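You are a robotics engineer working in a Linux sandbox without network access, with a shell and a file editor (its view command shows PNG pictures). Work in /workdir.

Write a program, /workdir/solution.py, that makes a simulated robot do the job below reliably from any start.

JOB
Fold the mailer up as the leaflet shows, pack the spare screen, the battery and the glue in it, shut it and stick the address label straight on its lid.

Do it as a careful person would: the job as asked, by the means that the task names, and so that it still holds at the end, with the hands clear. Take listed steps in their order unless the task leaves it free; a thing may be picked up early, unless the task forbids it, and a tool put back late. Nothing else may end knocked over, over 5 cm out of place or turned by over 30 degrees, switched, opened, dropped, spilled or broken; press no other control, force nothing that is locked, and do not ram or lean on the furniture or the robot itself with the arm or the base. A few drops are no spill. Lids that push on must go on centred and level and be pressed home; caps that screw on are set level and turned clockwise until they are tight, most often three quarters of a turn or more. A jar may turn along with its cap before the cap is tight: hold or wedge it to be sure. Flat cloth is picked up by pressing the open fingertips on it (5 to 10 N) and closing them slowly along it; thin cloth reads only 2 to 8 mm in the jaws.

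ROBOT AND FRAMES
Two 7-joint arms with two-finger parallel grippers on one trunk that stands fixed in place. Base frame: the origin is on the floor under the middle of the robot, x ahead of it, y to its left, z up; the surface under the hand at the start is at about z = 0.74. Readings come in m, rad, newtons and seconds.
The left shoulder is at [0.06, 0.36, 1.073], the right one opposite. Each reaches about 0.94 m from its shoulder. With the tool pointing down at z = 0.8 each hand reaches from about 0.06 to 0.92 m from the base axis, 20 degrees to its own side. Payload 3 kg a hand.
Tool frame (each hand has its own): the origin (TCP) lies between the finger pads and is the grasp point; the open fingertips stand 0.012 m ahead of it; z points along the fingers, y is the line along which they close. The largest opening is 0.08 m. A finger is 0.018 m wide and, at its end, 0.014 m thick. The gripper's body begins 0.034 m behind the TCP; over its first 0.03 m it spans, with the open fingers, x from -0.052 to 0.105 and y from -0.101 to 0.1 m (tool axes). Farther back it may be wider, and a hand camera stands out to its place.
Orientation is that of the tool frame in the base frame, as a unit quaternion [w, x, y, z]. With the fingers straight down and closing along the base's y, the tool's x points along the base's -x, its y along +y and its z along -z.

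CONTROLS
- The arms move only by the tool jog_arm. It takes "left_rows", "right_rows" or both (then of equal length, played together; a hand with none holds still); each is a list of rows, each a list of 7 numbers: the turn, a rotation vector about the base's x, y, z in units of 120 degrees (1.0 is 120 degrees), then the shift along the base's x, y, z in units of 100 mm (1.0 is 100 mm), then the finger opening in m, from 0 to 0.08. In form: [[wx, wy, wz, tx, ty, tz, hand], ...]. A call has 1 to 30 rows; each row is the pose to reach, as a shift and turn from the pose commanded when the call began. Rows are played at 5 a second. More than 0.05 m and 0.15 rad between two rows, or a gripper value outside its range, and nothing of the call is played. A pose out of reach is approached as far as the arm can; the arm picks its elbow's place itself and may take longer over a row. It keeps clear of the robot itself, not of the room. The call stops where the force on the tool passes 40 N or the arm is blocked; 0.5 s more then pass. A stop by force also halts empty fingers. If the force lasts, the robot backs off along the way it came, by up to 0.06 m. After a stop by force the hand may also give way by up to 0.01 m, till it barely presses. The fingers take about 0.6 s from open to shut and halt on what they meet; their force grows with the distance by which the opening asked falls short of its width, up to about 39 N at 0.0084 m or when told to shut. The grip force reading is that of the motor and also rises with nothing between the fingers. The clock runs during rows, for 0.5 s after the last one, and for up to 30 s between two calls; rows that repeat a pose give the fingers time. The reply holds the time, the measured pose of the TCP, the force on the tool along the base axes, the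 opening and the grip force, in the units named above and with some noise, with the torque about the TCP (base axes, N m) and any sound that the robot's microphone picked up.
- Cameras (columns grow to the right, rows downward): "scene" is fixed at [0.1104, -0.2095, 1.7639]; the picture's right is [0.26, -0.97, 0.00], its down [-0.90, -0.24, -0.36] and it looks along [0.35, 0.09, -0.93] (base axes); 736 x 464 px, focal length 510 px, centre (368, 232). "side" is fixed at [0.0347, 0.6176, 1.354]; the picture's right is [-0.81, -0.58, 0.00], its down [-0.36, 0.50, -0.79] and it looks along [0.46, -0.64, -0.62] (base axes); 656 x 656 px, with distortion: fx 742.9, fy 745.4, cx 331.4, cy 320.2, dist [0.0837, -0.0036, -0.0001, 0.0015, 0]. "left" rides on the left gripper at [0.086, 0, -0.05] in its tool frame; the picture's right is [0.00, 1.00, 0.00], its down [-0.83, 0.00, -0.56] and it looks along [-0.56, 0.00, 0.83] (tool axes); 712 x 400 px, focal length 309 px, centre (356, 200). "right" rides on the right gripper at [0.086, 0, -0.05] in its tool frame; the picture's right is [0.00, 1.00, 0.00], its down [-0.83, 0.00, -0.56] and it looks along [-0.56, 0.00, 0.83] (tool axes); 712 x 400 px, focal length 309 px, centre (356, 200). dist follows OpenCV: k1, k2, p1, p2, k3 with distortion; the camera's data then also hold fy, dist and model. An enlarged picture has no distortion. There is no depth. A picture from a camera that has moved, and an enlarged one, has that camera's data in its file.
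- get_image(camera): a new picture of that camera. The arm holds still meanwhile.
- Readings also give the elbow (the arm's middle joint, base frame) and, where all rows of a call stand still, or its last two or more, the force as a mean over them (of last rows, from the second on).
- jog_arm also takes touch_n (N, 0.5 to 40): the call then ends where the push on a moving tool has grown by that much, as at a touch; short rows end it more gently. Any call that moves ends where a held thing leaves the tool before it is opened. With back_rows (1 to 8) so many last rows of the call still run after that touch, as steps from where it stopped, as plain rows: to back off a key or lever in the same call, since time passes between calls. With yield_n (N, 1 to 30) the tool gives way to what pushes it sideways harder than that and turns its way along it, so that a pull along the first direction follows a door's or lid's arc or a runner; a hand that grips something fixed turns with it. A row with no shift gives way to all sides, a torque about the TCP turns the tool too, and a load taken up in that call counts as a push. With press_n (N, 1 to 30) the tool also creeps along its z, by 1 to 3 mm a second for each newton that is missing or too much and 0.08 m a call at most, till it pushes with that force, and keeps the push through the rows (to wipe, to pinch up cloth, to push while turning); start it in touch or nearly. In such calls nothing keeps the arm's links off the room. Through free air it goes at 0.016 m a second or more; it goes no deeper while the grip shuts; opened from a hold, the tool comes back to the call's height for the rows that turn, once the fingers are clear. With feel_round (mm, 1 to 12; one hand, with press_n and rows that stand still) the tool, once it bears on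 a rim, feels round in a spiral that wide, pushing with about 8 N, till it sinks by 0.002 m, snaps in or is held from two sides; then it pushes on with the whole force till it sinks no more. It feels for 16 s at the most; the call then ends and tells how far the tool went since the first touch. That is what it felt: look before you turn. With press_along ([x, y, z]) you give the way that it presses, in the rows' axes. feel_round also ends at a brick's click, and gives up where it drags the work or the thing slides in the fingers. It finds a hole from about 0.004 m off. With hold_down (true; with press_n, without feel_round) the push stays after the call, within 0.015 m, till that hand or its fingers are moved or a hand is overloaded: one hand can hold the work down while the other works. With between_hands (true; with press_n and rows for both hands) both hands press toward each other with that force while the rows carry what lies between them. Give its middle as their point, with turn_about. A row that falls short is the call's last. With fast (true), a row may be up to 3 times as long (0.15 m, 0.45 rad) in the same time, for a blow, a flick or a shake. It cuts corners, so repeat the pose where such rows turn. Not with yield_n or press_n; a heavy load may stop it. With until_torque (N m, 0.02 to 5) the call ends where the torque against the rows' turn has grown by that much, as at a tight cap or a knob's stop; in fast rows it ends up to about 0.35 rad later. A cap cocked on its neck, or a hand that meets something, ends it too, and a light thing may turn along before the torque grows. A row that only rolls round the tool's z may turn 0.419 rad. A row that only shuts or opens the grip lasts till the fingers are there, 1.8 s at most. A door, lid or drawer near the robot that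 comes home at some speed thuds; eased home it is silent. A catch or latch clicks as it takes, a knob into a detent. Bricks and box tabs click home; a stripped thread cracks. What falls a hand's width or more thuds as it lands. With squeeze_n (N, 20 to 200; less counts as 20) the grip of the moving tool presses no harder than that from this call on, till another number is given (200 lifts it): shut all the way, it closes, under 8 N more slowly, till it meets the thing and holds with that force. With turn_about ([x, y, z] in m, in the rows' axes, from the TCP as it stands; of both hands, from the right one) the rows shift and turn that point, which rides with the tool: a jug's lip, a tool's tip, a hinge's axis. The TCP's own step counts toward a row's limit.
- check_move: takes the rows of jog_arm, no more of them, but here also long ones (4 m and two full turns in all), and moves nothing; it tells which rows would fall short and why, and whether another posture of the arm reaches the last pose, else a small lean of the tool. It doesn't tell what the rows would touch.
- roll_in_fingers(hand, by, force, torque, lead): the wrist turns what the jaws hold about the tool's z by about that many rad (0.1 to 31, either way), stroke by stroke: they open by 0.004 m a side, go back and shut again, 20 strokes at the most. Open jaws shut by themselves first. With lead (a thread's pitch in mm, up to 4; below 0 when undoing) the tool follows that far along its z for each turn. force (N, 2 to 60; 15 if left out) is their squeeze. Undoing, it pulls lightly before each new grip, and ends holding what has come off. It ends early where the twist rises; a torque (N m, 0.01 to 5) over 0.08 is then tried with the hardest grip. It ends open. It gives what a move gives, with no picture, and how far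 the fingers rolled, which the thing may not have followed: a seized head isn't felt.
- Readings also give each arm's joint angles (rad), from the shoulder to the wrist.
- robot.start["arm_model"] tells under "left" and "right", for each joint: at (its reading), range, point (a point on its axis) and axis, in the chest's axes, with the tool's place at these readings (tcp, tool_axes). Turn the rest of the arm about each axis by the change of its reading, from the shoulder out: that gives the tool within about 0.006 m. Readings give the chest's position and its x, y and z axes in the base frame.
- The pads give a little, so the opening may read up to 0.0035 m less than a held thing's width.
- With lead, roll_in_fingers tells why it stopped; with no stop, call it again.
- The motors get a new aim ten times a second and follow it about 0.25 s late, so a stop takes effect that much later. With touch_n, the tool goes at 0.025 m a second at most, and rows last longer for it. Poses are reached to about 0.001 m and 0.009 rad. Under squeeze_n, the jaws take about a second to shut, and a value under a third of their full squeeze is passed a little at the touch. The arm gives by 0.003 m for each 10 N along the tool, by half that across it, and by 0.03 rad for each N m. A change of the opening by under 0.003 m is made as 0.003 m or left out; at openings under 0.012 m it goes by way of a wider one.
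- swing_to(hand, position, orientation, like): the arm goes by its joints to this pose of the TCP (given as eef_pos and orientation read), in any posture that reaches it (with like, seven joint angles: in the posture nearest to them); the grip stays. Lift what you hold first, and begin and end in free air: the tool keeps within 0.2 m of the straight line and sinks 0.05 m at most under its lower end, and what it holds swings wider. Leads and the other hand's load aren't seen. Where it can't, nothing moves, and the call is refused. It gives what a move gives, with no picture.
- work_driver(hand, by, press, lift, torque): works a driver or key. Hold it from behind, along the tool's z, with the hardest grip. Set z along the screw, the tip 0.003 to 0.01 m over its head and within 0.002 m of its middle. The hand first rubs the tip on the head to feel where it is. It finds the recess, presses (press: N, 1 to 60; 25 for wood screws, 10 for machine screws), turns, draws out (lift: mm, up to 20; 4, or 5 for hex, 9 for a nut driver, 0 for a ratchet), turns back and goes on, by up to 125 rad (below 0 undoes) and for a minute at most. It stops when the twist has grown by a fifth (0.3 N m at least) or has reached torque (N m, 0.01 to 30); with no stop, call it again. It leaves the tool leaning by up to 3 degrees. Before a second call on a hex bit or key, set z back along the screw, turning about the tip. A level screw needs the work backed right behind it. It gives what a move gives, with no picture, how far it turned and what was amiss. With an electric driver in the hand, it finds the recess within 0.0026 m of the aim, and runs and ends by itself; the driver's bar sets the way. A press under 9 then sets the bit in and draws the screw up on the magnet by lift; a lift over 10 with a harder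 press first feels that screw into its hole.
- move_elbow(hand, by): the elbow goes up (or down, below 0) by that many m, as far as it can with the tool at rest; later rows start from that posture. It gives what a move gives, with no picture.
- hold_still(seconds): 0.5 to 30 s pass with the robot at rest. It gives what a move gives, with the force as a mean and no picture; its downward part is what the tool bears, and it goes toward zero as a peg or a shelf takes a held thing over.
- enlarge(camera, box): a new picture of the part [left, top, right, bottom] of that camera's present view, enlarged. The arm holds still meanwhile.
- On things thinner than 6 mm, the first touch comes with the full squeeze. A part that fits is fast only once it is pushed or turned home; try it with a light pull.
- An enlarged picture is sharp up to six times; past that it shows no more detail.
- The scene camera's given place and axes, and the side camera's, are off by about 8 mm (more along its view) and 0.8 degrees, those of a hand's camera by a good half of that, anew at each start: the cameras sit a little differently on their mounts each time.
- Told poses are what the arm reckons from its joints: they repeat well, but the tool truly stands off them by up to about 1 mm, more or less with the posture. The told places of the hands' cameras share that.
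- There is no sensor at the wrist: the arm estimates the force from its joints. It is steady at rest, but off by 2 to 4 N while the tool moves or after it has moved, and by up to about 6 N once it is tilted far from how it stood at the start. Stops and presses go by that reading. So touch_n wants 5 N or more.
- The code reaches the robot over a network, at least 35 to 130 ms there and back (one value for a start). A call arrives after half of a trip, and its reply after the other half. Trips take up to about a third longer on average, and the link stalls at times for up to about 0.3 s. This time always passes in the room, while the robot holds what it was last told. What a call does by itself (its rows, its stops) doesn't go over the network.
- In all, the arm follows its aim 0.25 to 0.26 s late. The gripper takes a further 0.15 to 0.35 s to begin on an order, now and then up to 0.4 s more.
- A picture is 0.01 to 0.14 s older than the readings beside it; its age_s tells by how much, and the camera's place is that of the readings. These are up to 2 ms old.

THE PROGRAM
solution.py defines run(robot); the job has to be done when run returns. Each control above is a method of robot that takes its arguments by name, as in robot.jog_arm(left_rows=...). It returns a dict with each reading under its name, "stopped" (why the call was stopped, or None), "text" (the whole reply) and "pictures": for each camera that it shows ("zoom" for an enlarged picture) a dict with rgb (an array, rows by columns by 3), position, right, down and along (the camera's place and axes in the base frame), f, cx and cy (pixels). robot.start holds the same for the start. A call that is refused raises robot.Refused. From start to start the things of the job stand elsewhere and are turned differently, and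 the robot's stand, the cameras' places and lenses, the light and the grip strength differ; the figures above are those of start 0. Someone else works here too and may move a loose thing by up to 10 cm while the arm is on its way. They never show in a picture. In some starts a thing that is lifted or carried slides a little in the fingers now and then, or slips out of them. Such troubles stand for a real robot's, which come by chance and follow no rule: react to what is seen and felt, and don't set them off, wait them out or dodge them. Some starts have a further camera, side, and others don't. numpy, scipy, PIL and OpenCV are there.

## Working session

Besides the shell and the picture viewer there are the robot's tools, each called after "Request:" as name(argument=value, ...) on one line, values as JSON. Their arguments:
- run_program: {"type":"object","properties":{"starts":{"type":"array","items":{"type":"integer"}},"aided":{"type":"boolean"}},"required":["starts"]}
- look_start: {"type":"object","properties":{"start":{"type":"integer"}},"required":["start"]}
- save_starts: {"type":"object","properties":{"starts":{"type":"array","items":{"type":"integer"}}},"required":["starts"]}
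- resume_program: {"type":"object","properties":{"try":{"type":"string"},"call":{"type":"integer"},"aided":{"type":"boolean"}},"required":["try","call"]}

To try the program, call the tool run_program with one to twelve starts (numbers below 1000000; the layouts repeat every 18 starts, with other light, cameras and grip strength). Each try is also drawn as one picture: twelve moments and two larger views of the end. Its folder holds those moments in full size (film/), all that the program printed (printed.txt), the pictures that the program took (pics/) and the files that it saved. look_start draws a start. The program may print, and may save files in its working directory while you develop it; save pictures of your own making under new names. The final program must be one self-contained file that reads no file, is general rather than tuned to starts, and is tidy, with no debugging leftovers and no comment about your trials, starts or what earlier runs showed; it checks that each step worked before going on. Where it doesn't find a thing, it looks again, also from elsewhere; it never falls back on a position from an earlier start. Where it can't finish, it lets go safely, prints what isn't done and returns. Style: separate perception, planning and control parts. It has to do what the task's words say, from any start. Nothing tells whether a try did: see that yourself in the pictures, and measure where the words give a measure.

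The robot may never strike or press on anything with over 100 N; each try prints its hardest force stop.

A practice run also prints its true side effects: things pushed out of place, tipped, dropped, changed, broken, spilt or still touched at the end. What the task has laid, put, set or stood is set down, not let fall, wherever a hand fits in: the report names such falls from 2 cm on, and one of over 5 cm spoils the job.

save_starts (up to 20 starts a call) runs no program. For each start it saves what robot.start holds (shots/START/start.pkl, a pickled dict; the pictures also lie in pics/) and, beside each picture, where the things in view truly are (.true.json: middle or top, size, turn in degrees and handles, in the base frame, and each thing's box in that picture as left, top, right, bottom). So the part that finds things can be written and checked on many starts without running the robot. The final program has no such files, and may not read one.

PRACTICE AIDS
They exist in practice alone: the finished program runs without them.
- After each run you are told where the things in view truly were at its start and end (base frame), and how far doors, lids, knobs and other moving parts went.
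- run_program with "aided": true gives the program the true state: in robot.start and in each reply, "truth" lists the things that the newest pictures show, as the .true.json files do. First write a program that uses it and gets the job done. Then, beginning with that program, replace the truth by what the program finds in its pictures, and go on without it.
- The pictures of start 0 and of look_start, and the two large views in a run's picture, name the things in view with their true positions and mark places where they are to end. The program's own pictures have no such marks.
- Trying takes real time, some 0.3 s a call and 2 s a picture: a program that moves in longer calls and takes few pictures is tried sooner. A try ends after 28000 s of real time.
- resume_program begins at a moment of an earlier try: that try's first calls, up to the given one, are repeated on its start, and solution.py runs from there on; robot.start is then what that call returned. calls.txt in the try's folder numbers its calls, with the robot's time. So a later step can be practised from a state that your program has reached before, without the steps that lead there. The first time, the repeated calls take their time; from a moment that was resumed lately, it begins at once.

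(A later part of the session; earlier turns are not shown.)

```bash
cd /workdir; cat src/f_job.py
```

```text
# ======================================================================================================
# Control: the job
# ======================================================================================================

CREASE_TIME = 15
HOVER = 150
TRIES = 6

# place is where the mailer has to be for the step; done judges by the last look; needs are steps that every try rests on.
Step = namedtuple('Step', 'name place done action needs', defaults=[()])


class Job:
    def __init__(self, robot):
        self.rig = Rig(robot)
        self.cameras = {hand: Camera() for hand in HANDS}
        self.mailer = self.label = self.table = self.crosswise = self.square = None
        self.items, self.views, self.unsure, self.busy = {}, [], [], []
        self.lid_home = self.label_pressed = False

    # ---- Looking

    def view(self, hand):
        return View(self.rig.picture(hand), self.cameras[hand], self.rig.measured(hand))

    def travel(self, **poses):
        """Brings the hands straight up, then to the poses."""
        rig = self.rig
        rig.move(**{hand: [rig.aim[hand].moved(EZ * max(0, min(pose.tip[2], 260) - rig.aim[hand].tip[2])), pose]
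                    for hand, pose in poses.items()})

    def go_home(self, *hands):
        """The arms' postures drift as they work, so every step begins from the same one."""
        rig = self.rig
        with contextlib.suppress(Trouble):
            self.travel(**{hand: rig.aim[hand].moved(EZ * max(0, 280 - rig.aim[hand].tip[2])).opened(80) for hand in hands})
        astray = [hand for hand in hands if not rig.swing(hand, home_pose(hand), HOME_POSTURE)]
        for hand in astray[::-1] + astray:
            rig.push(hand, home_pose(hand))
            rig.swing(hand, home_pose(hand), HOME_POSTURE)

    def look_from(self, poses):
        self.travel(**poses)
        return [self.view(hand) for hand in poses]

    def look(self):
        """Finds the mailer again, with the angles of the creases that have been worked since the last look."""
        self.go_home(*HANDS)
        for shift in ((0, 0, 0), (-50, 0, 60), (50, 0, 60)):
            self.views = []
            for ahead in (-110, 110):
                poses = {hand: look_pose(hand, self.mailer, ahead * SIGN[hand]).moved(vec(*shift)) for hand in HANDS}
                self.views += self.look_from(poses)
            mailer = (track(self.mailer, self.views, self.unsure)
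                      or track(self.mailer, self.views, surprises(self.mailer) + self.unsure))
            if mailer is not None:
                self.mailer, self.unsure = mailer, []
                self.travel(**{hand: home_pose(hand) for hand in HANDS})
                return
        raise Trouble('the mailer is not to be seen')

    def expect(self, name, angle, low, high):
        """Notes how a crease should stand after the step at hand, and the span in which it is to be looked for."""
        self.expect_one_of([{name: angle}] + [{name: other} for other in range(low, high + 1, 5)])

    def expect_one_of(self, options):
        self.mailer = self.mailer.but(options[0])
        self.unsure.append(options)

    def survey(self):
        """Finds everything, and learns from the blank how the cameras sit on the hands."""
        views = []
        for shift in (0, 80, -60):
            views += self.look_from({hand: survey_pose(hand, shift) for hand in HANDS})
            blank = find_blank(views)
            if blank is None:
                continue
            views += self.look_from({hand: look_pose(hand, blank) for hand in HANDS})
            self.mailer, share = refine(blank, views, dict(x=20, y=20, yaw=5), cameras=list(self.cameras.values()))
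            left_views = [view for view in views if view.camera is self.cameras['left']]
            self.items = {name: find_item(name, left_views) for name in ITEM_SIZES}
            self.label = find_label(views)
            if share > 0.6 and None not in (self.label, *self.items.values()):
                self.table = Table(views, [self.mailer, *self.items.values()], Thing(FEEDER, self.label))
                self.crosswise, self.square = work_places(self.table)
                return
        raise Trouble('not all of the things are to be seen')

    # ---- Making room

    def make_room(self):
        """Sets aside the items that lie where the blank or the hands will go."""
        self.busy = [self.crosswise, self.square]
        for start, place in ((self.mailer, self.crosswise), (self.mailer.but(self.crosswise), self.square)):
            shape = start if place is self.crosswise else Thing(area((-230, 230, -70, 110)), start)
            self.busy += map(shape.at, plan_route(shape, place, self.table))
        chart = self.table.distance_from(self.busy)
        for _ in range(8):
            in_the_way = [name for name, item in self.items.items() if self.table.read(chart, item.outline()) < 12]
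            if not in_the_way:
                return
            self.attempt(self.set_aside, max(in_the_way, key=lambda name: (bool(self.grasp(name, [0])), self.items[name]['y'])))
            self.find_items()
        raise Trouble('the items could not be moved out of the way')

    def set_aside(self, name):
        """Parks an item, or else the neighbour that leaves no room for the fingers beside it."""
        if not self.grasp(name, ANY_OFFSET):
            origin = self.items[name].frame.origin
            name = sorted(self.items, key=lambda other: norm(self.items[other].frame.origin - origin))[1]
        place = plan_parking(self.items[name], STOWAGE[name].offset, self.others(name), self.busy, self.table)
        with self.holding(name, ANY_OFFSET) as grasp:
            self.set_down(name, place, plan_grasp(place, [grasp.offset], self.others(name), self.table, [grasp.pitch]) or grasp)

    # ---- Handling the items

    def others(self, name):
        return [item for other, item in self.items.items() if other != name]

    def grasp(self, name, offsets):
        return plan_grasp(self.items[name], offsets, self.others(name), self.table)

    def update(self, name, seen):
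        """Notes where an item is seen. Returns how far it has moved."""
        item = self.items[name]
        self.items[name] = seen.but({'yaw': item['yaw'] + wrap(seen['yaw'] - item['yaw'], 180)})
        return offset_from(self.items[name], item)

    def find_items(self):
        """Finds the items again, near where they were. Only when three views have not shown that, anywhere."""
        self.go_home(*HANDS)
        missing, views = set(self.items), []
        for shift in (0, 80, -60):
            views += self.look_from({'left': survey_pose('left', shift)})
            for name in sorted(missing):
                seen = find_item(name, views, self.table, self.items[name])
                if seen is None and len(views) == 3:
                    seen = find_item(name, views, self.table)
                if seen is not None:
                    self.update(name, seen)
                    missing.remove(name)
            if not missing:
                return
        raise Trouble(f'the {missing.pop()} is not to be seen')

    def lies_within(self, name, distance):
        """Looks from where the hand is whether an item still lies about where it did."""
        seen = find_item(name, [self.view('left')], self.table, self.items[name], least=0.4)
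        return seen is not None and self.update(name, seen) < distance

    def holds(self, name):
        return -6 < self.rig.measured('left').opening - ITEM_SIZES[name][1] < 3

    def take(self, name, offsets):
        """Comes down on an item in stages, looking at each, for someone may move it meanwhile."""
        rig, opening = self.rig, min(80, ITEM_SIZES[name][1] + 24)
        for _ in range(4):
            grasp = self.grasp(name, offsets)
            if grasp is None:
                break
            self.go_home('left')
            if all(rig.push('left', grasp.pose(self.items[name], lift, 80)) < 3 and self.lies_within(name, distance)
                   for lift, distance in ((HOVER, 30), (70, 15))):
                rig.go('left', grasp.pose(self.items[name], 22, opening))
                if rig.feel('left', grasp.pose(self.items[name], 0, opening)) < 3:
                    rig.set_jaws('left', 0, squeeze_n=20)
                    if self.holds(name):
                        return grasp
                    rig.set_jaws('left', opening)
            self.find_items()
        raise Trouble(f'the {name} could not be picked up')

    @contextlib.contextmanager
    def holding(self, name, offsets):
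        """Picks an item up. If something goes wrong while it is still in the hand, it is put back."""
        grasp = self.take(name, offsets)
        place = self.items[name]
        try:
            self.carry(name, grasp.pose(place, 28, 0))
            yield grasp
        except Trouble:
            if self.holds(name) and self.rig.aim['left'].opening < ITEM_SIZES[name][1]:
                height = max(115, self.rig.aim['left'].tip[2])
                self.carry(name, *[pose.moved(EZ * (height - pose.tip[2])).opened(0)
                                   for pose in (self.rig.aim['left'], grasp.pose(place, 0, 0))])
                self.set_down(name, place, grasp)
            raise

    def carry(self, name, *poses):
        try:
            self.rig.go('left', *poses, carrying=True)
            if not self.holds(name):
                raise Trouble(f'the {name} has slipped')
        finally:
            self.items[name] = self.items[name].but(dict(zip('xy', self.rig.aim['left'].tip)))

    def set_down(self, name, place, grasp):
        self.carry(name, grasp.pose(place, 28, 0))
        self.rig.feel('left', grasp.pose(place, 0.5, 0), carrying=True)
        self.items[name] = place
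        self.let_go(ITEM_SIZES[name][1] + 12)
        self.rig.go('left', grasp.pose(place, HOVER, 80))

    def let_go(self, opening):
        self.rig.set_jaws('left', opening)
        self.rig.wait(0.5)
        self.rig.go('left', self.rig.aim['left'].moved(30 * EZ))

    # ---- Moving the mailer

    def bring_to(self, place):
        """Leaves the mailer where it is if that is near enough; else brings it well within that."""
        slack = 25 if all(map(self.locked, HANDS)) else np.clip(self.table.room(place.outline()), 12, 25)
        for tolerance in [slack] + [12] * 6 + [25] * 5:
            if offset_from(self.mailer, place) < tolerance:
                return
            self.attempt(self.carry_by_tuck if self.mailer['back'] > 50 else self.carry_by_corners, place)
            self.look()
        raise Trouble('the mailer could not be brought to its place')

    def carry_by_corners(self, place):
        grip, route = (plan_corner_grip(plan_route(self.mailer, place, self.table), self.table)
                       or plan_shove(self.mailer, place, self.table))

        def move(frame, *levels, **options):
            self.rig.move(**{hand: [corner_pose(frame, *grip[hand], z, gap) for z, gap in levels] for hand in grip}, **options)

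        move(route[0], (120, 8), (12, 8))
        move(route[0], (4, 7), (1.8, 5), (1.8, 0.7), step=3)
        for frame in route[1:]:
            move(frame, (1.8, 0.7), step=16, touch_n=14)
            self.mailer = self.mailer.at(frame)
        move(route[-1], (2, 4), (20, 6), (100, 6))

    def carry_by_tuck(self, place):
        rig, hand = self.rig, 'left' if self.mailer['y'] > 220 else 'right'
        route = plan_route(self.mailer, place, self.table)
        plans = [Side(self.mailer.at(frame), hand) for frame in route]
        rig.go(OTHER[hand], home_pose(OTHER[hand]).moved(-150 * OUTWARD[hand]))
        rig.go(hand, plans[0].tuck_grip(60, 80), plans[0].tuck_grip(60))
        rig.go(hand, plans[0].tuck_grip(0), squeeze_n=200)
        rig.go(hand, *[plan.tuck_grip(0) for plan in plans], step=16)
        self.mailer = self.mailer.at(route[-1])
        rig.go(hand, plans[-1].tuck_grip(60))
        rig.go(hand, plans[-1].tuck_grip(60, 80))

    # ---- Front and back walls

    def crease_front(self):
        """Lifts the front wall off the table by friction, pushing on its edge against the other hand."""
        rig, plan = self.rig, EndWalls(self.mailer)
        rig.move(left=[plan.back_stop(276, 130), plan.back_stop(276, 5)],
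                 right=[plan.front(-125, 130, 20), plan.front(-123, 8)])
        rig.move(left=[plan.back_stop(275, 0.3), plan.back_stop(265, 0.3)], right=[plan.front(-120, 0)], step=2)
        rig.go('right', plan.front(-101, -0.3), step=3)
        self.expect('front', 15, 0, 60)
        rig.go('right', *[plan.front_lift(angle, 12 - angle / 14) for angle in range(4, 49, 4)])
        rig.go('right', *[plan.front_lift(*at) for at in ((45, 2), (33, -3), (20, -6))], plan.front(-125, 20, 10), step=20)
        rig.move(left=[plan.back_stop(275, 40)], right=[plan.front(-128, 60, 10)])

    def crease_tuck(self):
        rig, plan = self.rig, EndWalls(self.mailer)
        rig.move(left=[plan.back(285, 130, 15), plan.back(278, 8)],
                 right=[plan.front_stop(-125, 130), plan.front_stop(-119, 6)])
        rig.go('right', plan.front_stop(-111, 4), step=3)
        rig.go('left', plan.back(274, 0.5), plan.back(264, 0), plan.back(253, -3), step=3)
        self.expect('tuck', 15, 0, 60)
        self.expect('front', self.mailer['front'], 0, 60)
        rig.go('left', *[plan.tuck_lift(angle, 14.5 - angle / 9) for angle in range(4, 45, 4)])
        rig.go('left', *[plan.tuck_lift(*at) for at in ((42, 2), (33, -3), (20, -6))], plan.back(280, 20, 10), step=20)
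        rig.move(left=[plan.back(280, 60, 10)], right=[plan.front_stop(-125, 40)])

    def press_wall_down(self, hand, wall, pose_at):
        """Card springs back by two fifths, so a wall that is to stand upright is pressed nearly flat."""
        self.expect(wall, 90, 0, 90)
        self.expect_one_of([{f'{side} {wall} ear': -angle for side in HANDS} for angle in (20, 40, 0)])
        for angle, seconds in ((148, 3), (155, CREASE_TIME)):
            self.rig.go(hand, pose_at(angle), step=2)
            self.rig.wait(seconds)

    def fold_back(self):
        """Swings the back wall over with the lid as the lever, then slides down the lid to press on the wall."""
        rig, plan = self.rig, EndWalls(self.mailer)
        start = self.mailer['back'] - 2
        outside = plan.frame.shift(plan.back_fold(start), 0, 15, 0)
        rig.move(left=[outside.moved(100 * EZ), outside.moved(12 * EZ)], right=[plan.hold(150), plan.hold(8)])
        rig.move(left=[outside], right=[plan.hold(-5)], step=3)
        self.expect('lid', 3, -10, 20)
        rig.go('left', *map(plan.back_fold, np.linspace(start, 118, 22)))
        rig.go('left', *[plan.back_press(128, radius) for radius in (150, 100, 55)], step=15)
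        self.press_wall_down('left', 'back', plan.back_press)
        rig.go('left', *[plan.back_press(*at) for at in ((145,), (120,), (118, 100), (116, 150))],
               *map(plan.back_fold, (110, 95, 80)), step=20)
< truncated lines 296-419 >
...n."""
        rig, plan = self.rig, Side(self.mailer, hand)
        way, clicks = [plan.claw(*at) for at in (plan.WALL_UP[-1], *plan.LINING_DOWN)] + [plan.pinch(40, 24)], rig.clicks
        rig.go(hand, *way, step=8)
        rig.push(hand, plan.pinch(31, 6), plan.pinch(28, 6), step=8)
        if rig.measured(hand).opening < 7:
            raise Trouble(f'the {hand} wall has not come up')
        rig.push(hand, plan.pinch(28, 9))
        for _ in range(8):
            self.press_rim(hand)
            if rig.clicks > clicks:
                break
            rig.push(hand, plan.pinch(25, 9))
            rig.push(hand, plan.pinch(25, 4))
        self.press_rim(hand)
        rig.push(hand, plan.pinch(rig.aim[hand].tip[2], 24))
        rig.push(hand, plan.pinch(25, 24))
        rig.go(hand, *way[::-1], step=8)

    def locked(self, hand):
        return min(self.mailer[f'{hand} {panel}'] for panel in ('wall', 'rim', 'lining')) > 78

    def lock_sides(self):
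        """One hand after the other rolls its lining down, while the other hand backs the mailer up."""
        rig = self.rig
        plans = {hand: Side(self.mailer, hand) for hand in HANDS}
        loose = [hand for hand in ('right', 'left') if not self.locked(hand)]
        for hand in set(HANDS) - set(loose):
            rig.go(hand, *[plans[hand].claw(*at) for at in (*Side.BACKING_OFF[::-1], Side.BACKING)])
        self.raise_sides(loose)
        self.expect('front', 90, 75, 90)
        self.expect_back_wall()
        try:
            for hand in loose:
                rig.go(OTHER[hand], plans[OTHER[hand]].claw(*Side.BACKING), step=12)
                self.press_lining_home(hand)
        finally:
            self.both(lambda plan: [plan.claw(*at) for at in (plan.BACKING, *plan.BACKING_OFF)], step=16)

    # ---- Lid

    def hold_wall(self, hand):
        """Straddles a side wall and rests the palm on its rim."""
        plan = Side(self.mailer, hand)
        self.rig.go(hand, plan.shift(plan.pinch(200, 24), 60, -20, 0), plan.pinch(110, 24), plan.pinch(30, 24))
        self.rig.go(hand, plan.pinch(16.5, 18), plan.pinch(16.5, 9), step=4)

    def release_wall(self, hand):
        plan = Side(self.mailer, hand)
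        self.rig.go(hand, plan.pinch(16.5, 24), plan.pinch(30, 24), plan.pinch(120, 24))

    def fold_tuck(self):
        """Bends the lid back out of the way, and the tuck flap forward against it."""
        rig, plan = self.rig, Side(self.mailer, 'left')
        lid, tuck = self.mailer['lid'], self.mailer['tuck']

        def grip(angle, opening, lift=0):
            return plan.tuck_grip(opening, lift, 38, back=90, lid=angle, tuck=max(tuck, -angle))

        self.hold_wall('right')
        rig.go('left', grip(lid, 60, 70), grip(lid, 60))
        rig.go('left', grip(lid, 0), squeeze_n=200)
        self.expect_one_of([{'lid': -angle, 'tuck': max(angle - 3, tuck)} for angle in (64, *range(0, 81, 5))])
        rig.go('left', *[grip(angle, 0) for angle in np.linspace(lid, -105, 25)])
        rig.wait(CREASE_TIME)
        rig.go('left', *[grip(angle, 0) for angle in range(-100, -64, 5)])
        rig.go('left', grip(-65, 60))
        rig.go('left', grip(-65, 60, 70))
        self.release_wall('right')

    def fold_wing(self, hand):
        rig, plan = self.rig, Side(self.mailer, hand)
        self.hold_wall(OTHER[hand])
        under = plan.wing_push(-15)
        rig.go(hand, plan.shift(under, 50, -10, 100), plan.shift(under, 40, 0, 0), under)
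        self.expect(hand + ' wing', 90, 0, 110)
        self.expect('lid', self.mailer['lid'], -70, 0)
        rig.go(hand, *map(plan.wing_push, np.linspace(0, 150, 20)))
        rig.wait(CREASE_TIME)
        rig.go(hand, *map(plan.wing_push, range(140, 59, -10)), plan.shift(plan.wing_push(60), 60, 0, 60))
        self.release_wall(OTHER[hand])

    def swing_lid_over(self, start, tuck):
        """Keeps the tuck flap turned in on the way, till it is down behind the front wall."""
        rig, frame = self.rig, self.mailer.frame
        behind = lid_swing(frame, start, tuck, 20)
        rig.go('left', frame.shift(behind, -150, 0, 80), frame.shift(behind, 0, 0, 50), behind)
        lids, tucks = (-63, -45, -20, 0, 25, 45, 53, 60), (61, 80, 90, 95, 105, 115, 118, 115)
        rig.go('left', *[lid_swing(frame, lid, np.interp(lid, lids, tucks)) for lid in np.linspace(start, 60, 36)[1:]], step=12)
        rig.go('left', *[over_box(frame, -5, y, z, 50) for y, z in ((-15, 85), (-18, 76), (-20, 70), (-20, 67))], step=6)
        rig.wait(CREASE_TIME)
        rig.go('left', over_box(frame, -5, -22, 80, 50), over_box(frame, -5, -22, 125, 50), step=10)

    def shut_lid(self):
        rig, frame, right = self.rig, self.mailer.frame, Side(self.mailer, 'right')
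        rig.go('right', right.rim_hold(-70), right.rim_hold(-10))
        rig.go('right', right.rim_hold(6), step=3)
        before = self.mailer
        self.expect_one_of([{'lid': lid, 'tuck': 178 - lid if lid > 62 else 70} for lid in (*range(90, 62, -4), *range(-60, 61, 10))])
        if before['lid'] < 62:
            self.swing_lid_over(min(before['lid'], 50), before['tuck'])
        rig.go('left', over_box(frame, -5, -26, 125, 0))
        rig.go('left', over_box(frame, -5, -26, 95, 0), over_box(frame, -5, -26, 70, 0), step=5)
        rig.go('left', over_box(frame, -5, -26, 62.5, 0), step=2)
        self.lid_home = rig.measured('left').tip[2] < LID_TOP + 3
        rig.wait(CREASE_TIME)
        rig.move(left=[over_box(frame, -5, -26, 120, 0)], right=[right.rim_hold(-70)])

    # ---- Packing

    def pack(self, name):
        frame, offset = self.mailer.frame, STOWAGE[name].offset
        self.items = {other: item for other, item in self.items.items() if STOWAGE[other].floor >= STOWAGE[name].floor}
        self.find_items()
        if not self.grasp(name, [offset]):
            self.set_aside(name)
        with self.holding(name, [offset]):
            self.carry(name, over_box(frame, -260, 0, 50, 0), over_box(frame, -230, 0, 115, 0),
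                       over_box(frame, -offset, 0, 115, 0), stow_pose(frame, name, 0, 45))
            if self.rig.feel('left', stow_pose(frame, name, 0), carrying=True) > 16:
                raise Trouble(f'the {name} does not go into the mailer')
            self.let_go(ITEM_SIZES[name][1] + 3)
        self.rig.go('left', over_box(frame, -offset, 0, 135, 80), over_box(frame, -220, 0, 135, 80))

    def packed(self, name):
        inside = Thing(block(*ITEM_SIZES[name]), dict(z=STOWAGE[name].floor)).at(self.mailer.frame)
        return filling(inside, self.views, ITEM_COLOURS[name]) > 0.3

    # ---- Label

    def locate_label(self):
        for shift in (0, 80, -60):
            views = self.look_from({hand: survey_pose(hand, shift) for hand in HANDS})
            label = find_label(views)
            if label is not None:
                over = WORLD.pose(label.frame.origin + 90 * OUTWARD['right'] + 230 * EZ, EZ, OUTWARD['right'], 80)
                self.label = find_label(views + self.look_from({'right': over})) or label
                return
        raise Trouble('the label is not to be seen on its feeder')

    def lean_over(self, pose):
        """Swings the right hand by way of its home to high over a pose in which it points away from the robot."""
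        above = kept_from_shoulder('right', pose.moved((240 - pose.tip[2]) * EZ), 335)
        self.rig.swing('right', home_pose('right'), HOME_POSTURE)
        self.rig.swing('right', above, leaning_posture(pose))
        self.rig.go('right', above)

    def peel_label(self):
        """Bends the free end up, pinches it and peels the label off its feeder. Returns the hand's swivel."""
        self.locate_label()
        self.go_home(*HANDS)
        rig, feeder = self.rig, self.label.frame
        swivel = plan_swivel(feeder, self.mailer.frame)
        pinch, peel = ([label_grip(feeder, swivel, *at) for at in way] for way in (LABEL_PINCH, LABEL_PEEL))
        self.lean_over(pinch[0])
        rig.go('right', pinch[0].moved(-35 * pinch[0].axes[:, 2]), pinch[0])
        for pose in pinch[1:]:
            rig.go('right', pose, pose, squeeze_n=200)
        rig.go('right', *peel, step=5)
        rig.push('right', kept_from_shoulder('right', peel[-1].moved(90 * EZ), 335))
        return swivel

    def watch_lid(self):
        """The label may drag the mailer along, so the left hand keeps an eye on both."""
        views = [self.view('left')]
        self.mailer = refine(self.mailer, views, dict(x=15, y=15, yaw=4), reaches=(14, 8, 4, 3))[0]
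        return views

    def lay_label(self, swivel):
        """Lays the label's far end on the lid, and again if it lies askew. Returns the frame that was right for that."""
        rig, frame, landing = self.rig, self.mailer.frame, self.mailer.frame
        self.lean_over(label_grip(frame, swivel, *LABEL_LAYING[-1]))
        rig.go('left', Side(self.mailer, 'left').label_watch())
        for last in (False, False, False, True):
            self.watch_lid()
            frame = corrected(frame, self.mailer.frame, landing)
            way = [label_grip(frame, swivel, *at) for at in LABEL_LAYING]
            rig.push('right', kept_from_shoulder('right', way[0], 320))
            rig.push('right', *way[1:], step=4)
            views = self.watch_lid()
            end = find_laid_label(LABEL_END, self.mailer.frame, LID_TOP + 1, views)
            if end is None:
                raise Trouble('the label is not in the hand')
            if last or offset_from(end, self.mailer) < 4:
                return frame
            rig.push('right', *way[-2:0:-1], step=6)
            landing = end.frame

    def stick_label(self):
        """The left hand presses the label's far end on while the right one lets go."""
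        swivel = self.peel_label()
        frame = self.lay_label(swivel)
        rig, left = self.rig, Side(self.mailer, 'left')
        rig.go('left', left.shift(left.label_pin(130), 60, 50, 0), left.shift(left.label_pin(90), 0, 15, 0), left.label_pin(76))
        rig.push('left', left.label_pin(62), step=3)
        rig.go('right', *[label_grip(frame, swivel, -22.5, 93, 8)] * 3)
        rig.go('right', label_grip(frame, swivel, -50, 93, 8), step=3)
        rig.go('right', frame.shift(label_grip(frame, swivel, -50, 110, 8), 130, 0, 0))
        rig.go('left', left.label_pin(76), left.shift(left.label_pin(110), 0, 10, 0))

    def press_label(self):
        rig, left = self.rig, Side(self.mailer, 'left')
        for y in (28, 0, -28):
            rig.go('left', left.label_press(0, y, 100))
            for x in (15, -15):
                rig.push('left', *[left.label_press(x, y, z) for z in (78, 68, 65, 62.5, 62.5, 62.5, 68, 78)])
        self.label_pressed = True

    def labelled(self):
        label = find_laid_label(LABEL, self.mailer.frame, LID_TOP, self.views)
        if label is not None and offset_from(label, self.mailer) > 12:
            raise Trouble('the label has stuck askew')
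        return label is not None

    # ---- The whole

    def withdraw(self):
        """Lets go, and draws the hands back along their fingers and up."""
        for hand in HANDS:
            with contextlib.suppress(Trouble):
                here = self.rig.aim[hand]
                here = here.opened(min(80, here.opening + 16))
                back = here.moved(-45 * here.axes[:, 2])
                self.rig.go(hand, here, here, back, back.moved(max(0, 160 - back.tip[2]) * EZ), step=15)

    def attempt(self, action, *details):
        try:
            action(*details)
        except Trouble as trouble:
            print('Drawing back, as', trouble)
            self.withdraw()

    def folded(self, least, *names):
        return lambda: all(self.mailer[name] > least for name in names)

    def steps(self):
        """The job, in the order of the leaflet."""
        crosswise, square = self.crosswise, self.square
        steps = [Step('crease the front wall', crosswise, self.folded(9, 'front'), self.crease_front),
                 Step('crease the tuck flap', crosswise, self.folded(9, 'tuck'), self.crease_tuck),
                 Step('stand the back wall up', crosswise, self.folded(75, 'back'), self.fold_back),
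                 Step('stand the front wall up', crosswise, self.folded(75, 'front'), self.fold_front)]
        for hand, (wall, fold) in itertools.product(HANDS, (('back', self.fold_back_ear), ('front', self.fold_front_ear))):
            ear = f'{hand} {wall} ear'
            steps.append(Step(f'turn the {ear} in', square, self.folded(60, ear), partial(fold, hand)))
        readying = [Step('set the front wall upright', square, self.folded(86, 'front'), self.straighten_front),
                    Step('set the back wall upright', square, self.back_upright, self.straighten_back),
                    Step('crease the inner walls', square, self.linings_clear, self.crease_linings)]
        tuck = Step('fold the tuck flap', square, lambda: self.mailer['tuck'] > 45 and self.mailer['lid'] < -52, self.fold_tuck)
        steps += [Step('lock the side walls', square, lambda: all(map(self.locked, HANDS)), self.lock_sides, readying), tuck]
        steps += [Step(f'fold the {hand} wing', square, self.folded(75, hand + ' wing'), partial(self.fold_wing, hand), [tuck])
                  for hand in HANDS]
        steps += [Step(f'pack the {name}', square, partial(self.packed, name), partial(self.pack, name), [tuck])
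                  for name in STOWAGE]
        return steps + [Step('shut the lid', square, lambda: self.lid_home and self.mailer['lid'] > 82, self.shut_lid),
                        Step('put the label on the lid', None, self.labelled, self.stick_label),
                        Step('press the label on', None, lambda: self.label_pressed, self.press_label)]

    def achieve(self, step):
        """Repeats a step till a look shows that it has worked."""
        for _ in range(TRIES):
            if step.done():
                return
            for need in step.needs:
                self.achieve(need)
            if step.place is not None:
                self.bring_to(step.place)
            self.attempt(step.action)
            self.look()
        if not step.done():
            raise Trouble(f'{TRIES} tries to {step.name} have failed')

    def run(self):
        """Returns the names of the steps that are not done."""
        pending = None
        try:
            self.survey()
            pending = self.steps()
            self.make_room()
            self.look()
            while pending:
                self.achieve(pending[0])
                pending.pop(0)
        except Trouble as trouble:
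            print('Giving up, as', trouble)
            self.withdraw()
        return ['the whole job'] if pending is None else [step.name for step in pending]


def run(robot):
    undone = Job(robot).run()
    print('Not done: ' + ', '.join(undone) if undone else 'The mailer is folded, packed, shut and labelled.')
```

```bash
cd /workdir; sed -n 290,425p src/f_job.py
```

```text
        self.expect('lid', 3, -10, 20)
        rig.go('left', *map(plan.back_fold, np.linspace(start, 118, 22)))
        rig.go('left', *[plan.back_press(128, radius) for radius in (150, 100, 55)], step=15)
        self.press_wall_down('left', 'back', plan.back_press)
        rig.go('left', *[plan.back_press(*at) for at in ((145,), (120,), (118, 100), (116, 150))],
               *map(plan.back_fold, (110, 95, 80)), step=20)
        rig.move(left=[plan.frame.shift(plan.back_fold(80), 0, 60, 40)], right=[plan.hold(60)])

    def fold_front(self):
        rig, plan = self.rig, EndWalls(self.mailer)
        start = min(self.mailer['front'], 85) - 3
        outside = plan.frame.shift(plan.front_fold(start), 0, -12, 0)
        rig.move(left=[plan.hold(260), plan.hold(8)], right=[outside.moved(100 * EZ), outside.moved(12 * EZ)])
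        rig.move(left=[plan.hold(-5)], right=[outside], step=3)
        rig.go('right', *map(plan.front_fold, np.linspace(start, 135, 22)))
        self.press_wall_down('right', 'front', plan.front_fold)
        rig.go('right', *map(plan.front_fold, range(155, 70, -10)))
        rig.move(left=[plan.hold(60)], right=[rig.aim['right'].moved(60 * EZ)])

    # ---- Ears

    def hold_down(self, hand):
        plan = Side(self.mailer, hand)
        self.rig.go(hand, plan.hold_flat(110), plan.hold_flat(8))
        self.rig.go(hand, plan.hold_flat(-4), step=3)

    def fold_front_ear(self, hand):
        rig, plan = self.rig, Side(self.mailer, hand)
        self.hold_down(OTHER[hand])
        start = min(self.mailer[hand + ' front ear'], 20) - 20
        rig.go(hand, plan.shift(plan.front_ear(start), 0, -20, 90), plan.front_ear(start))
        self.expect(hand + ' front ear', 87, -40, 95)
        self.expect('front', 80, 70, 90)
        rig.go(hand, *map(plan.front_ear, np.linspace(start, 152, 20)), step=12)
        rig.wait(CREASE_TIME)
        rig.go(hand, *map(plan.front_ear, range(135, 59, -15)), plan.shift(plan.front_ear(60), 40, 0, 40), step=20)

    def fold_back_ear(self, hand):
        """The wing leaves little room, so the ear is first bent half way and then swept in from the front."""
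        rig, plan = self.rig, Side(self.mailer, hand)
        self.hold_down(OTHER[hand])
        start = min(self.mailer[hand + ' back ear'], 10) - 10
        behind = plan.back_ear(start)
        rig.go(hand, plan.shift(behind, 70, 0, 130), plan.shift(behind, 55, 0, 45), plan.shift(behind, 30, 3, 3), behind)
        self.expect(hand + ' back ear', 86, -40, 95)
        self.expect(hand + ' front ear', -29, -40, 95)
        self.expect('back', 80, 70, 90)
        rig.go(hand, *map(plan.back_ear, np.linspace(start, 64, 12)), step=12)
        rig.wait(12)
        sweep = [plan.back_ear_sweep(*point) for point in plan.BACK_EAR_SWEEP]
        rig.go(hand, *map(plan.back_ear, (50, 35, 20)), plan.shift(plan.back_ear(20), 40, 0, 20), step=20)
        rig.go(hand, plan.back_ear_sweep(175, 45, 45), sweep[0])
        rig.go(hand, *sweep[1:], step=12)
        rig.wait(CREASE_TIME)
        rig.go(hand, *sweep[-2:1:-1], plan.back_ear_sweep(150, 20, 60), plan.back_ear_sweep(190, 10, 120), step=20)

    def straighten_front(self):
        """A crease has some play, and folding the ears leaves the wall at the low end of it."""
        rig, plan = self.rig, EndWalls(self.mailer)
        outside = plan.front_fold(self.mailer['front'] - 15)
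        self.hold_down('left')
        rig.go('right', outside.moved(100 * EZ), outside)
        self.expect('front', 89, 70, 95)
        rig.go('right', plan.front_fold(85), plan.front_fold(95), plan.front_fold(95), plan.front_fold(85), outside, step=4)

    def straighten_back(self):
        """Nudges the tuck flap with the pad of one finger or the other."""
        rig, plan, start = self.rig, Side(self.mailer, 'left'), self.mailer['back']
        self.hold_down('right')
        rig.go('left', plan.tuck_grip(40, 70, 38), plan.tuck_grip(40, 0, 38))
        self.expect_back_wall()
        there = plan.tuck_grip(40, 0, 38, back=89)
        rig.go('left', plan.shift(there, 0, -18.5 * np.sign(89 - start), 0), step=3)
        rig.wait(1)
        rig.go('left', there, plan.tuck_grip(40, 70, 38, back=89), step=12)

    def expect_back_wall(self):
        self.expect_one_of([{'back': back, 'lid': lid} for back in (89, *range(55, 96, 5)) for lid in (3, -4, 10)])

    def back_upright(self):
        """Leaning out, it would bring its ears in the way of the rims; leaning in, the wings in the way of the linings."""
        return self.mailer['back'] > 86 and self.mailer.frame.local(self.mailer.spot('lid', 0, 138, CARD))[1] > 44.5

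    # ---- Side walls

    def both(self, poses, **options):
        """Moves both hands alike, each on its own side."""
        self.rig.move(**{hand: poses(Side(self.mailer, hand)) for hand in HANDS}, **options)

    def crease_linings(self):
        """Lifts both linings off the table by friction, between the two hands."""
        self.both(lambda plan: [plan.at_end(240, 120), plan.at_end(238, 8)])
        self.both(lambda plan: [plan.at_end(232, 1.5), plan.at_end(226, 0.6), plan.lining_lift(0, 4)], step=2)
        for hand in HANDS:
            self.expect(hand + ' lining', 27, 0, 50)
            self.expect(hand + ' wall', 0, 0, 15)
        for stage in range(0, 60, 10):
            self.both(lambda plan: [plan.lining_lift(angle, 4 + angle / 30) for angle in range(stage + 2, stage + 11, 2)])
        self.rig.wait(5)
        self.both(lambda plan: [plan.lining_lift(45, 2), plan.lining_lift(35, -1), plan.lining_lift(20, -5),
                                plan.at_end(245, 30, 10, 22)], step=20)

    def linings_clear(self):
        """Whether a finger can get under the end of either lining."""
        return all(self.mailer.spot(hand + ' lining', 222 * SIGN[hand], 0, 0)[2] > 20 or self.locked(hand) for hand in HANDS)

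    def raise_sides(self, hands):
        """Gets under the linings, curls them over and stands the walls up."""
        plans = {hand: Side(self.mailer, hand) for hand in hands}
        approach, lift = {}, {}
        for hand, plan in plans.items():
            flat = self.mailer[hand + ' wall'] < 25
            way = plan.SCOOP_FROM_TABLE if flat else ((190, 75, 42, 0),)
            above = [(236, 130, 4, 0), (236, 45, 4, 0)] if flat else [(205, 130, 25, 0)]
            approach[hand] = [plan.scoop(*at) for at in (*above, way[0])]
            lift[hand] = [plan.scoop(*at) for at in way + plan.SCOOP_OVER] + [plan.claw(*at) for at in plan.WALL_UP]
        self.rig.move(**approach)
        for hand in hands:
            self.expect_one_of([side_angles(hand, *angles) for angles in SIDE_STATES])
        self.rig.move(**lift, step=12)

    def press_rim(self, hand):
        """Follows the rim down with about 30 N, while the jaws guide the lining loosely."""
        rig, plan = self.rig, Side(self.mailer, hand)
        rig.push(hand, plan.pinch(25, 9))
        for _ in range(3):
            rig.push(hand, plan.pinch(max(12, rig.measured(hand).tip[2] - 10), 9), step=2.5)

    def press_lining_home(self, hand):
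        """Rolls the lining down, pinches the doubled wall and presses on its rim with the palm, till the tab clicks in."""
        rig, plan = self.rig, Side(self.mailer, hand)
        way, clicks = [plan.claw(*at) for at in (plan.WALL_UP[-1], *plan.LINING_DOWN)] + [plan.pinch(40, 24)], rig.clicks
        rig.go(hand, *way, step=8)
        rig.push(hand, plan.pinch(31, 6), plan.pinch(28, 6), step=8)
        if rig.measured(hand).opening < 7:
            raise Trouble(f'the {hand} wall has not come up')
```

```bash
cd /workdir; cat src/d2_poses.py
```

```text
# ======================================================================================================
# Planning: the poses of the hands
# ======================================================================================================

FINGER = 13.3
HOME_POSTURE = (0.2, 0.0, 0.0, 2.3, 0.0, 0.9, -1.4)


def home_pose(hand):
    return WORLD.pose(vec(450, 0, 330) + 270 * OUTWARD[hand], EZ, OUTWARD[hand], 80)


def survey_pose(hand, shift=0.0):
    return WORLD.pose(vec(380 + shift, 0, 450) + (300 + shift) * OUTWARD[hand], lean(EX, 10), -EX, 80)


def look_pose(hand, mailer, ahead=0):
    """High beside the mailer, with the camera looking in at it."""
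    low, high = (-80, 350) if hand == 'left' else (-250, 170)
    middle = np.clip(mailer.frame.point((0, 25, 0)), (400, low, 0), (600, high, 0))
    return WORLD.pose(middle + 175 * OUTWARD[hand] + vec(ahead, 0, 300), EZ, OUTWARD[hand], 80)


def jaw(frame, point, tilt, opening, out=EX, camera=-EY, inner=False, forward=0):
    """Jaws that close along `out` and lean that way. The point is the tip of the outer finger's pad, or with
    `inner` that of the inner finger's back."""
    nod = turn(EX, forward)
    across = nod @ (out * cos(tilt) - EZ * sin(tilt))
    distance = -opening / 2 - FINGER if inner else opening / 2
    return frame.pose(vec(*point) - across * distance, nod @ lean(out, tilt), nod @ camera, opening)


def nose(frame, point, out, tilt=0):
    """Both fingertips side by side, with their inner edges at the point."""
    across = out * cos(tilt) - EZ * sin(tilt)
    return frame.pose(vec(*point) + 8.5 * across, lean(out, tilt), across, 60)


def fingertip(frame, point, up, camera, opening, along, ahead):
    """A hand with a given spot of its tips at the point: `ahead` toward the camera and `along` the jaws.
    It is raised as far as the tips need to clear flat card."""
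    up = unit(up)
    camera = unit(camera - up * (up @ camera))
    pose = frame.pose(vec(*point) - camera * ahead - np.cross(up, camera) * along, up, camera, opening)
    lowest = pose.tip[2] - abs(pose.axes[2, :2]) @ (9, opening / 2 + FINGER)
    return pose.moved(max(0, CARD + 1.5 - lowest) * EZ)


class EndWalls:
    """The front wall is worked by the right hand; the tuck flap, and the back wall by way of it, by the left."""

    def __init__(self, mailer):
        self.mailer, self.frame = mailer, mailer.frame.side('left')

    def front(self, y, z, tilt=2.5):
        return jaw(self.frame, (22, y, z), tilt, 80, -EY, EX)

    def back(self, y, z, tilt=2.5):
        return jaw(self.frame, (0, y, z), tilt, 80, EY, -EX)

    def front_stop(self, y, z):
        return nose(self.frame, (0, y, z), -EY)

    def back_stop(self, y, z):
        return nose(self.frame, (0, y, z), EY)

    def hold(self, z):
        return Side(self.mailer, 'left').hold_flat(z)

    @staticmethod
    def level(z):
        """The lean that keeps the idle finger just over the card while the working one is at height z."""
        return max(-10, np.degrees(np.arcsin((3.5 - z) / (80 if z < 3.5 else 93))))

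    def front_lift(self, angle, squeeze):
        z = 0.5 + (64 - squeeze) * sin(angle)
        return self.front(-46 - (67 - squeeze) * cos(angle), z - 1, self.level(z))

    def tuck_lift(self, angle, squeeze):
        z = 0.5 + (59 - squeeze) * sin(angle)
        return self.back(205.5 + (62 - squeeze) * cos(angle), z - 3.5, self.level(z))

    def front_fold(self, angle):
        """Nearly upright while the wall is low, so as not to lift the mailer by it."""
        tilt = np.interp(angle, (70, 115), (8, 28))
        edge, slope = BLANK.but({'front': angle}).spot('front', 0, -113, 0), max(angle, 90 - tilt)
        return nose(self.frame, (0, edge[1] + 10 * cos(slope), max(5, edge[2] - 10 * sin(slope))), -EY, tilt)

    def back_fold(self, angle):
        give = np.clip(0.8 * angle, 0, 8)
        angles = {'back': angle, 'lid': give, 'tuck': self.mailer['tuck'] + 0.35 * give}
        edge, slope = BLANK.but(angles).spot('tuck', 0, 267.5, 0), max(sum(angles.values()), 68)
        return nose(self.frame, (0, edge[1] - 12 * cos(slope), max(8, edge[2] - 12 * sin(slope))), EY, 22)

    def back_press(self, angle, radius=55):
        """On the outer face of the back wall, or further out on the lid."""
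        return nose(self.frame, BLANK.but({'back': angle}).spot('back', 0, 49 + radius, 0), EY, 22)


class Side:
    """The poses in which a hand works on its own side of the mailer. x leads outward on that side."""
    BACK_EAR_SWEEP = ((140, 45, 30), (125, 33, 30), (112, 22, 31), (100, 16, 33), (86, 14, 35), (73, 14, 37), (64, 19, 38), (54, 29, 38))
    # Ways of the fingers at a side wall, all at one y: x and z, the lean, the opening and the lean toward the robot.
    AHEAD_OF_WING = -16
    SCOOP_FROM_TABLE = ((228, 12, 8, 0), (215, 19, 15, 0), (205, 34, 26, 0), (193, 50, 38, 0))
    SCOOP_OVER = ((178, 64, 45, 0), (157, 76, 45, 25), (132, 86, 45, 50))
    WALL_UP = ((148, 43, 45, 50), (122, 44, 45, 50), (105, 46, 45, 50), (91, 48, 45, 48))
    LINING_DOWN = ((91, 47, 30, 43, 3), (90.5, 48, 15, 39, 6), (90.3, 50, 3, 36, 8))
    BACKING = (91, 50, 55, 50)
    BACKING_OFF = ((100, 45, 50, 80), (190, 35, 45, 80), (230, 120, 20, 80))
    # The wing's angle, and the place of the fingertips along the lid's x and z. It allows for the lid giving way.
    WING_STROKE = np.array([(-15, 117, -31.4), (0, 117, -19.4), (10, 119.3, -2), (20, 119, 16), (30, 116.9, 31),
                            (50, 110.1, 46), (70, 97.2, 51), (90, 82.7, 48), (110, 65.8, 42), (130, 53.8, 34.2),
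                            (150, 45.5, 26.9)])

    def __init__(self, mailer, hand):
        self.mailer, self.frame = mailer, mailer.frame.side(hand)

    def shift(self, pose, *by):
        return self.frame.shift(pose, *by)

    def hold_flat(self, z):
        """Over the lining of a side wall that still lies flat."""
        return nose(self.frame, (178, 0, z + 17 * sin(15)), EX, 15)

    def on_ear(self, wall, angle, radius, height):
        """A point on the outer face of an ear."""
        shape = BLANK.but({wall: min(self.mailer[wall], 88), f'right {wall} ear': angle})
        return shape.spot(f'right {wall} ear', 85 + radius, (49 + height) * (1 if wall == 'back' else -1), 0)

    def front_ear(self, angle):
        radius, height, forward, ahead = (np.interp(angle, (15, 60, 80, 105, 150), values) for values in (
            (36, 36, 34, 31, 34), (19, 22, 26, 32, 32), (0.33, 0.33, 0.3, 0.15, 0), (-8.5, -8.5, -8.5, 8.5, 8.5)))
        return fingertip(self.frame, self.on_ear('front', angle, radius, height), vec(0.42, -forward, 1), -EY, 0, -FINGER, ahead)

    def back_ear(self, angle):
        """Between the open jaws, for the hand's body to stay in front of the wing."""
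        return fingertip(self.frame, self.on_ear('back', angle, 37, 22), vec(0.58, -0.1, 1), EX, 80, 40, -8.5)

    def back_ear_sweep(self, *point):
        return fingertip(self.frame, point, vec(0.4, -0.55, 1), -EY, 0, -FINGER, 0)

    def at_end(self, x, z, tilt=4, opening=54):
        """The outer finger's pad at the tab on the end of the lining."""
        return jaw(self.frame, (x, -3, z), tilt, opening)

    def lining_lift(self, angle, squeeze):
        return self.at_end(156.5 + (69 - squeeze) * cos(angle), (69 - squeeze) * sin(angle))

    def scoop(self, x, z, tilt, opening):
        return jaw(self.frame, (x, self.AHEAD_OF_WING, z), tilt, opening, inner=True)

    def claw(self, x, z, tilt, opening, forward=0):
        """The outer finger stands the wall up while the inner one turns the lining down."""
        return jaw(self.frame, (x, self.AHEAD_OF_WING, z), tilt, opening, forward=forward)

    def pinch(self, z, opening):
        return self.claw(85 + opening / 2, z, 0, opening, 8)

    def tuck_grip(self, opening, lift=0, slant=0, **angles):
        shape = BLANK.but({name: angles.get(name, self.mailer[name]) for name in ('back', 'lid', 'tuck')})
        up = shape.placed()['tuck'][0] @ heading(90 - slant)
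        return self.frame.pose(shape.spot('tuck', 65 * sin(slant), 243.5 + lift, CARD / 2), up, EX, opening)

    def wing_push(self, angle):
        shape = BLANK.but({'back': 90, 'lid': self.mailer['lid']})
        axes = shape.placed()['lid'][0]
        x, z = (np.interp(angle, self.WING_STROKE[:, 0], self.WING_STROKE[:, k]) for k in (1, 2))
        return self.frame.pose(shape.spot('lid', x, 171, z), axes @ lean(EX, 62), axes @ lean(-EX, 28), 0)

    def rim_hold(self, depth):
        return self.frame.pose(vec(90, 0, 68) - lean(EX, 42) * depth, lean(EX, 42), EX, 60)

    def label_pin(self, z):
        return fingertip(self.frame, (0, 30, z), vec(0.4, 0.85, 1), EY, 0, -FINGER, 8.5)

    def label_press(self, *point):
        return self.frame.pose(point, EZ, EX, 0)

    def label_watch(self):
        return self.frame.pose((135, 85, 160), EZ, EX, 80)


def over_box(frame, x, y, z, opening):
    return frame.pose((x, y, z), EZ, -EX, opening)


def lid_swing(frame, lid, tuck, back=0):
    """The front finger's back on the tuck flap: it swings the lid over and keeps the flap turned in."""
    point = BLANK.but({'back': 90, 'lid': lid, 'tuck': tuck}).spot('tuck', 0, 251.5 - FINGER * (lid + tuck >= 90), -back)
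    return over_box(frame, -5, point[1] + 25 + FINGER * (lid + tuck < 90), point[2], 50)


class Grasp(namedtuple('Grasp', 'way offset pitch')):
    """Across an item, 7 mm deep, with the camera toward one of its ends and the fingers `offset` that way."""

    def pose(self, item, lift, opening):
        height = item.get('z', 0) + item.parts['body'].height - 7 + lift
        return item.frame.pose((self.way * self.offset, 0, height), lean(EX * self.way, self.pitch), EX * self.way, opening)


ANY_OFFSET = (0, 15, -15, 28, -28)


def plan_grasp(item, offsets, others, table, pitches=(0, 15, -15, 28, -28)):
    """The best of the grasps whose fingers come down clear of the other items, or None."""
    def clear(grasp):
        ground = [(grasp.way * grasp.offset + x, side * (width + y), 0) for x in (-12, 12) for y in (8, 18, 28) for side in (1, -1)]
        return table.read(neighbours, item.frame.point(ground)) > 2

    def cost(grasp):
        pose = grasp.pose(item, 0, 0)
        strain = max(0, -pose.axes[:, 0] @ unit(vec(-0.3, 1, 0)))
        return (max(0, 10 - reach_margin('left', pose)) + max(0, 5 - hand_room(table, pose)) / 2 + 100 * strain
                + abs(grasp.pitch) / 10 + abs(grasp.offset) / 4)

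    width, neighbours = item.parts['body'].corners[:, 1].max(), table.distance_from(others)
    return min(filter(clear, itertools.starmap(Grasp, itertools.product((1, -1), offsets, pitches))), key=cost, default=None)


# The items are stacked in this order. They are held near one end and tilted, for the hand to stay clear of the walls.
Stowage = namedtuple('Stowage', 'floor roll pitch offset')
STOWAGE = {'spare screen': Stowage(3, 0, 22, 54), 'battery': Stowage(19, 3, 12, 30), 'glue': Stowage(35, 5, 0, 0)}


def stow_pose(frame, name, opening, lift=0):
    floor, roll, pitch, offset = STOWAGE[name]
    axes, half = turn(EX, roll) @ turn(EY, pitch), vec(*ITEM_SIZES[name]) / 2
    middle = vec(0, 0, floor + 0.5 + lift + abs(axes[2]) @ half)
    return frame.pose(middle + axes @ vec(-offset, 0, half[2] - 7), axes[:, 2], -axes[:, 0], opening)


# The places of the fingertips along the label and over the table, and their opening. In the pinch, the lower pad
# follows the arc on which the label's free end bends up, so that it does not shove the label back.
LABEL_PINCH = ((-24, 71, 40), (-22.7, 79.2, 34), (-24.2, 84, 27), (-24.2, 88.1, 19), (-23.3, 90.2, 12), (-26.3, 87, 0))
LABEL_PEEL = ((-20, 100, 0), (-5, 120, 0), (10, 140, 0), (15, 150, 0))
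LABEL_LAYING = ((-12, 145, 0), (-10, 124, 0), (-15, 108, 0), (-22.5, 93, 0))
LID_TOP = 67.5


def label_grip(frame, swivel, y, z, opening):
    """The jaws hold the label's free end at a slope. The hand is swivelled outward in the plane of its pads."""
    axes = turn(EX, -45) @ turn(EZ, swivel)
    return frame.pose((0, y, z), axes @ -EY, axes @ -EX, opening)


def off_plane(pose):
    """The angle by which the right hand points to the left of its arm's plane."""
    x, y, _ = wrist('right', pose)
    return np.degrees(np.arcsin(unit((-y, x, 0)) @ pose.axes[:, 2])) - 5


def leaning_posture(pose):
    """For the right hand to point away from the robot, its forearm has to be rolled one way or the other."""
    return (0.0, 0.2, -0.1, 2.4, 2.0, 0.7, -0.7) if off_plane(pose) > 0 else (0.0, 0.4, 0.7, 2.4, -2.0, 0.7, -2.2)


def plan_swivel(feeder, mailer):
    """A swivel that keeps the wrist away from the shoulder, and the forearm's roll away from its ends."""
    def strain(frame, swivel, way):
        poses = [label_grip(frame, swivel, *at) for at in way]
        return max(max(0, 10 - reach_margin('right', pose)) + max(0, 22 - abs(off_plane(pose))) for pose in poses)

    return min(range(-15, 56, 5), key=lambda swivel: (
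        strain(feeder, swivel, LABEL_PINCH) + strain(mailer, swivel, LABEL_LAYING) + abs(swivel - 10) / 6))


def corrected(used, wanted, seen):
    """Working in the frame `used` has put a thing where it is `seen`. In this frame it will come where it is wanted."""
    return Frame(*wanted.point(seen.local(used.origin))[:2], used.yaw + wrap(wanted.yaw - seen.yaw))
```

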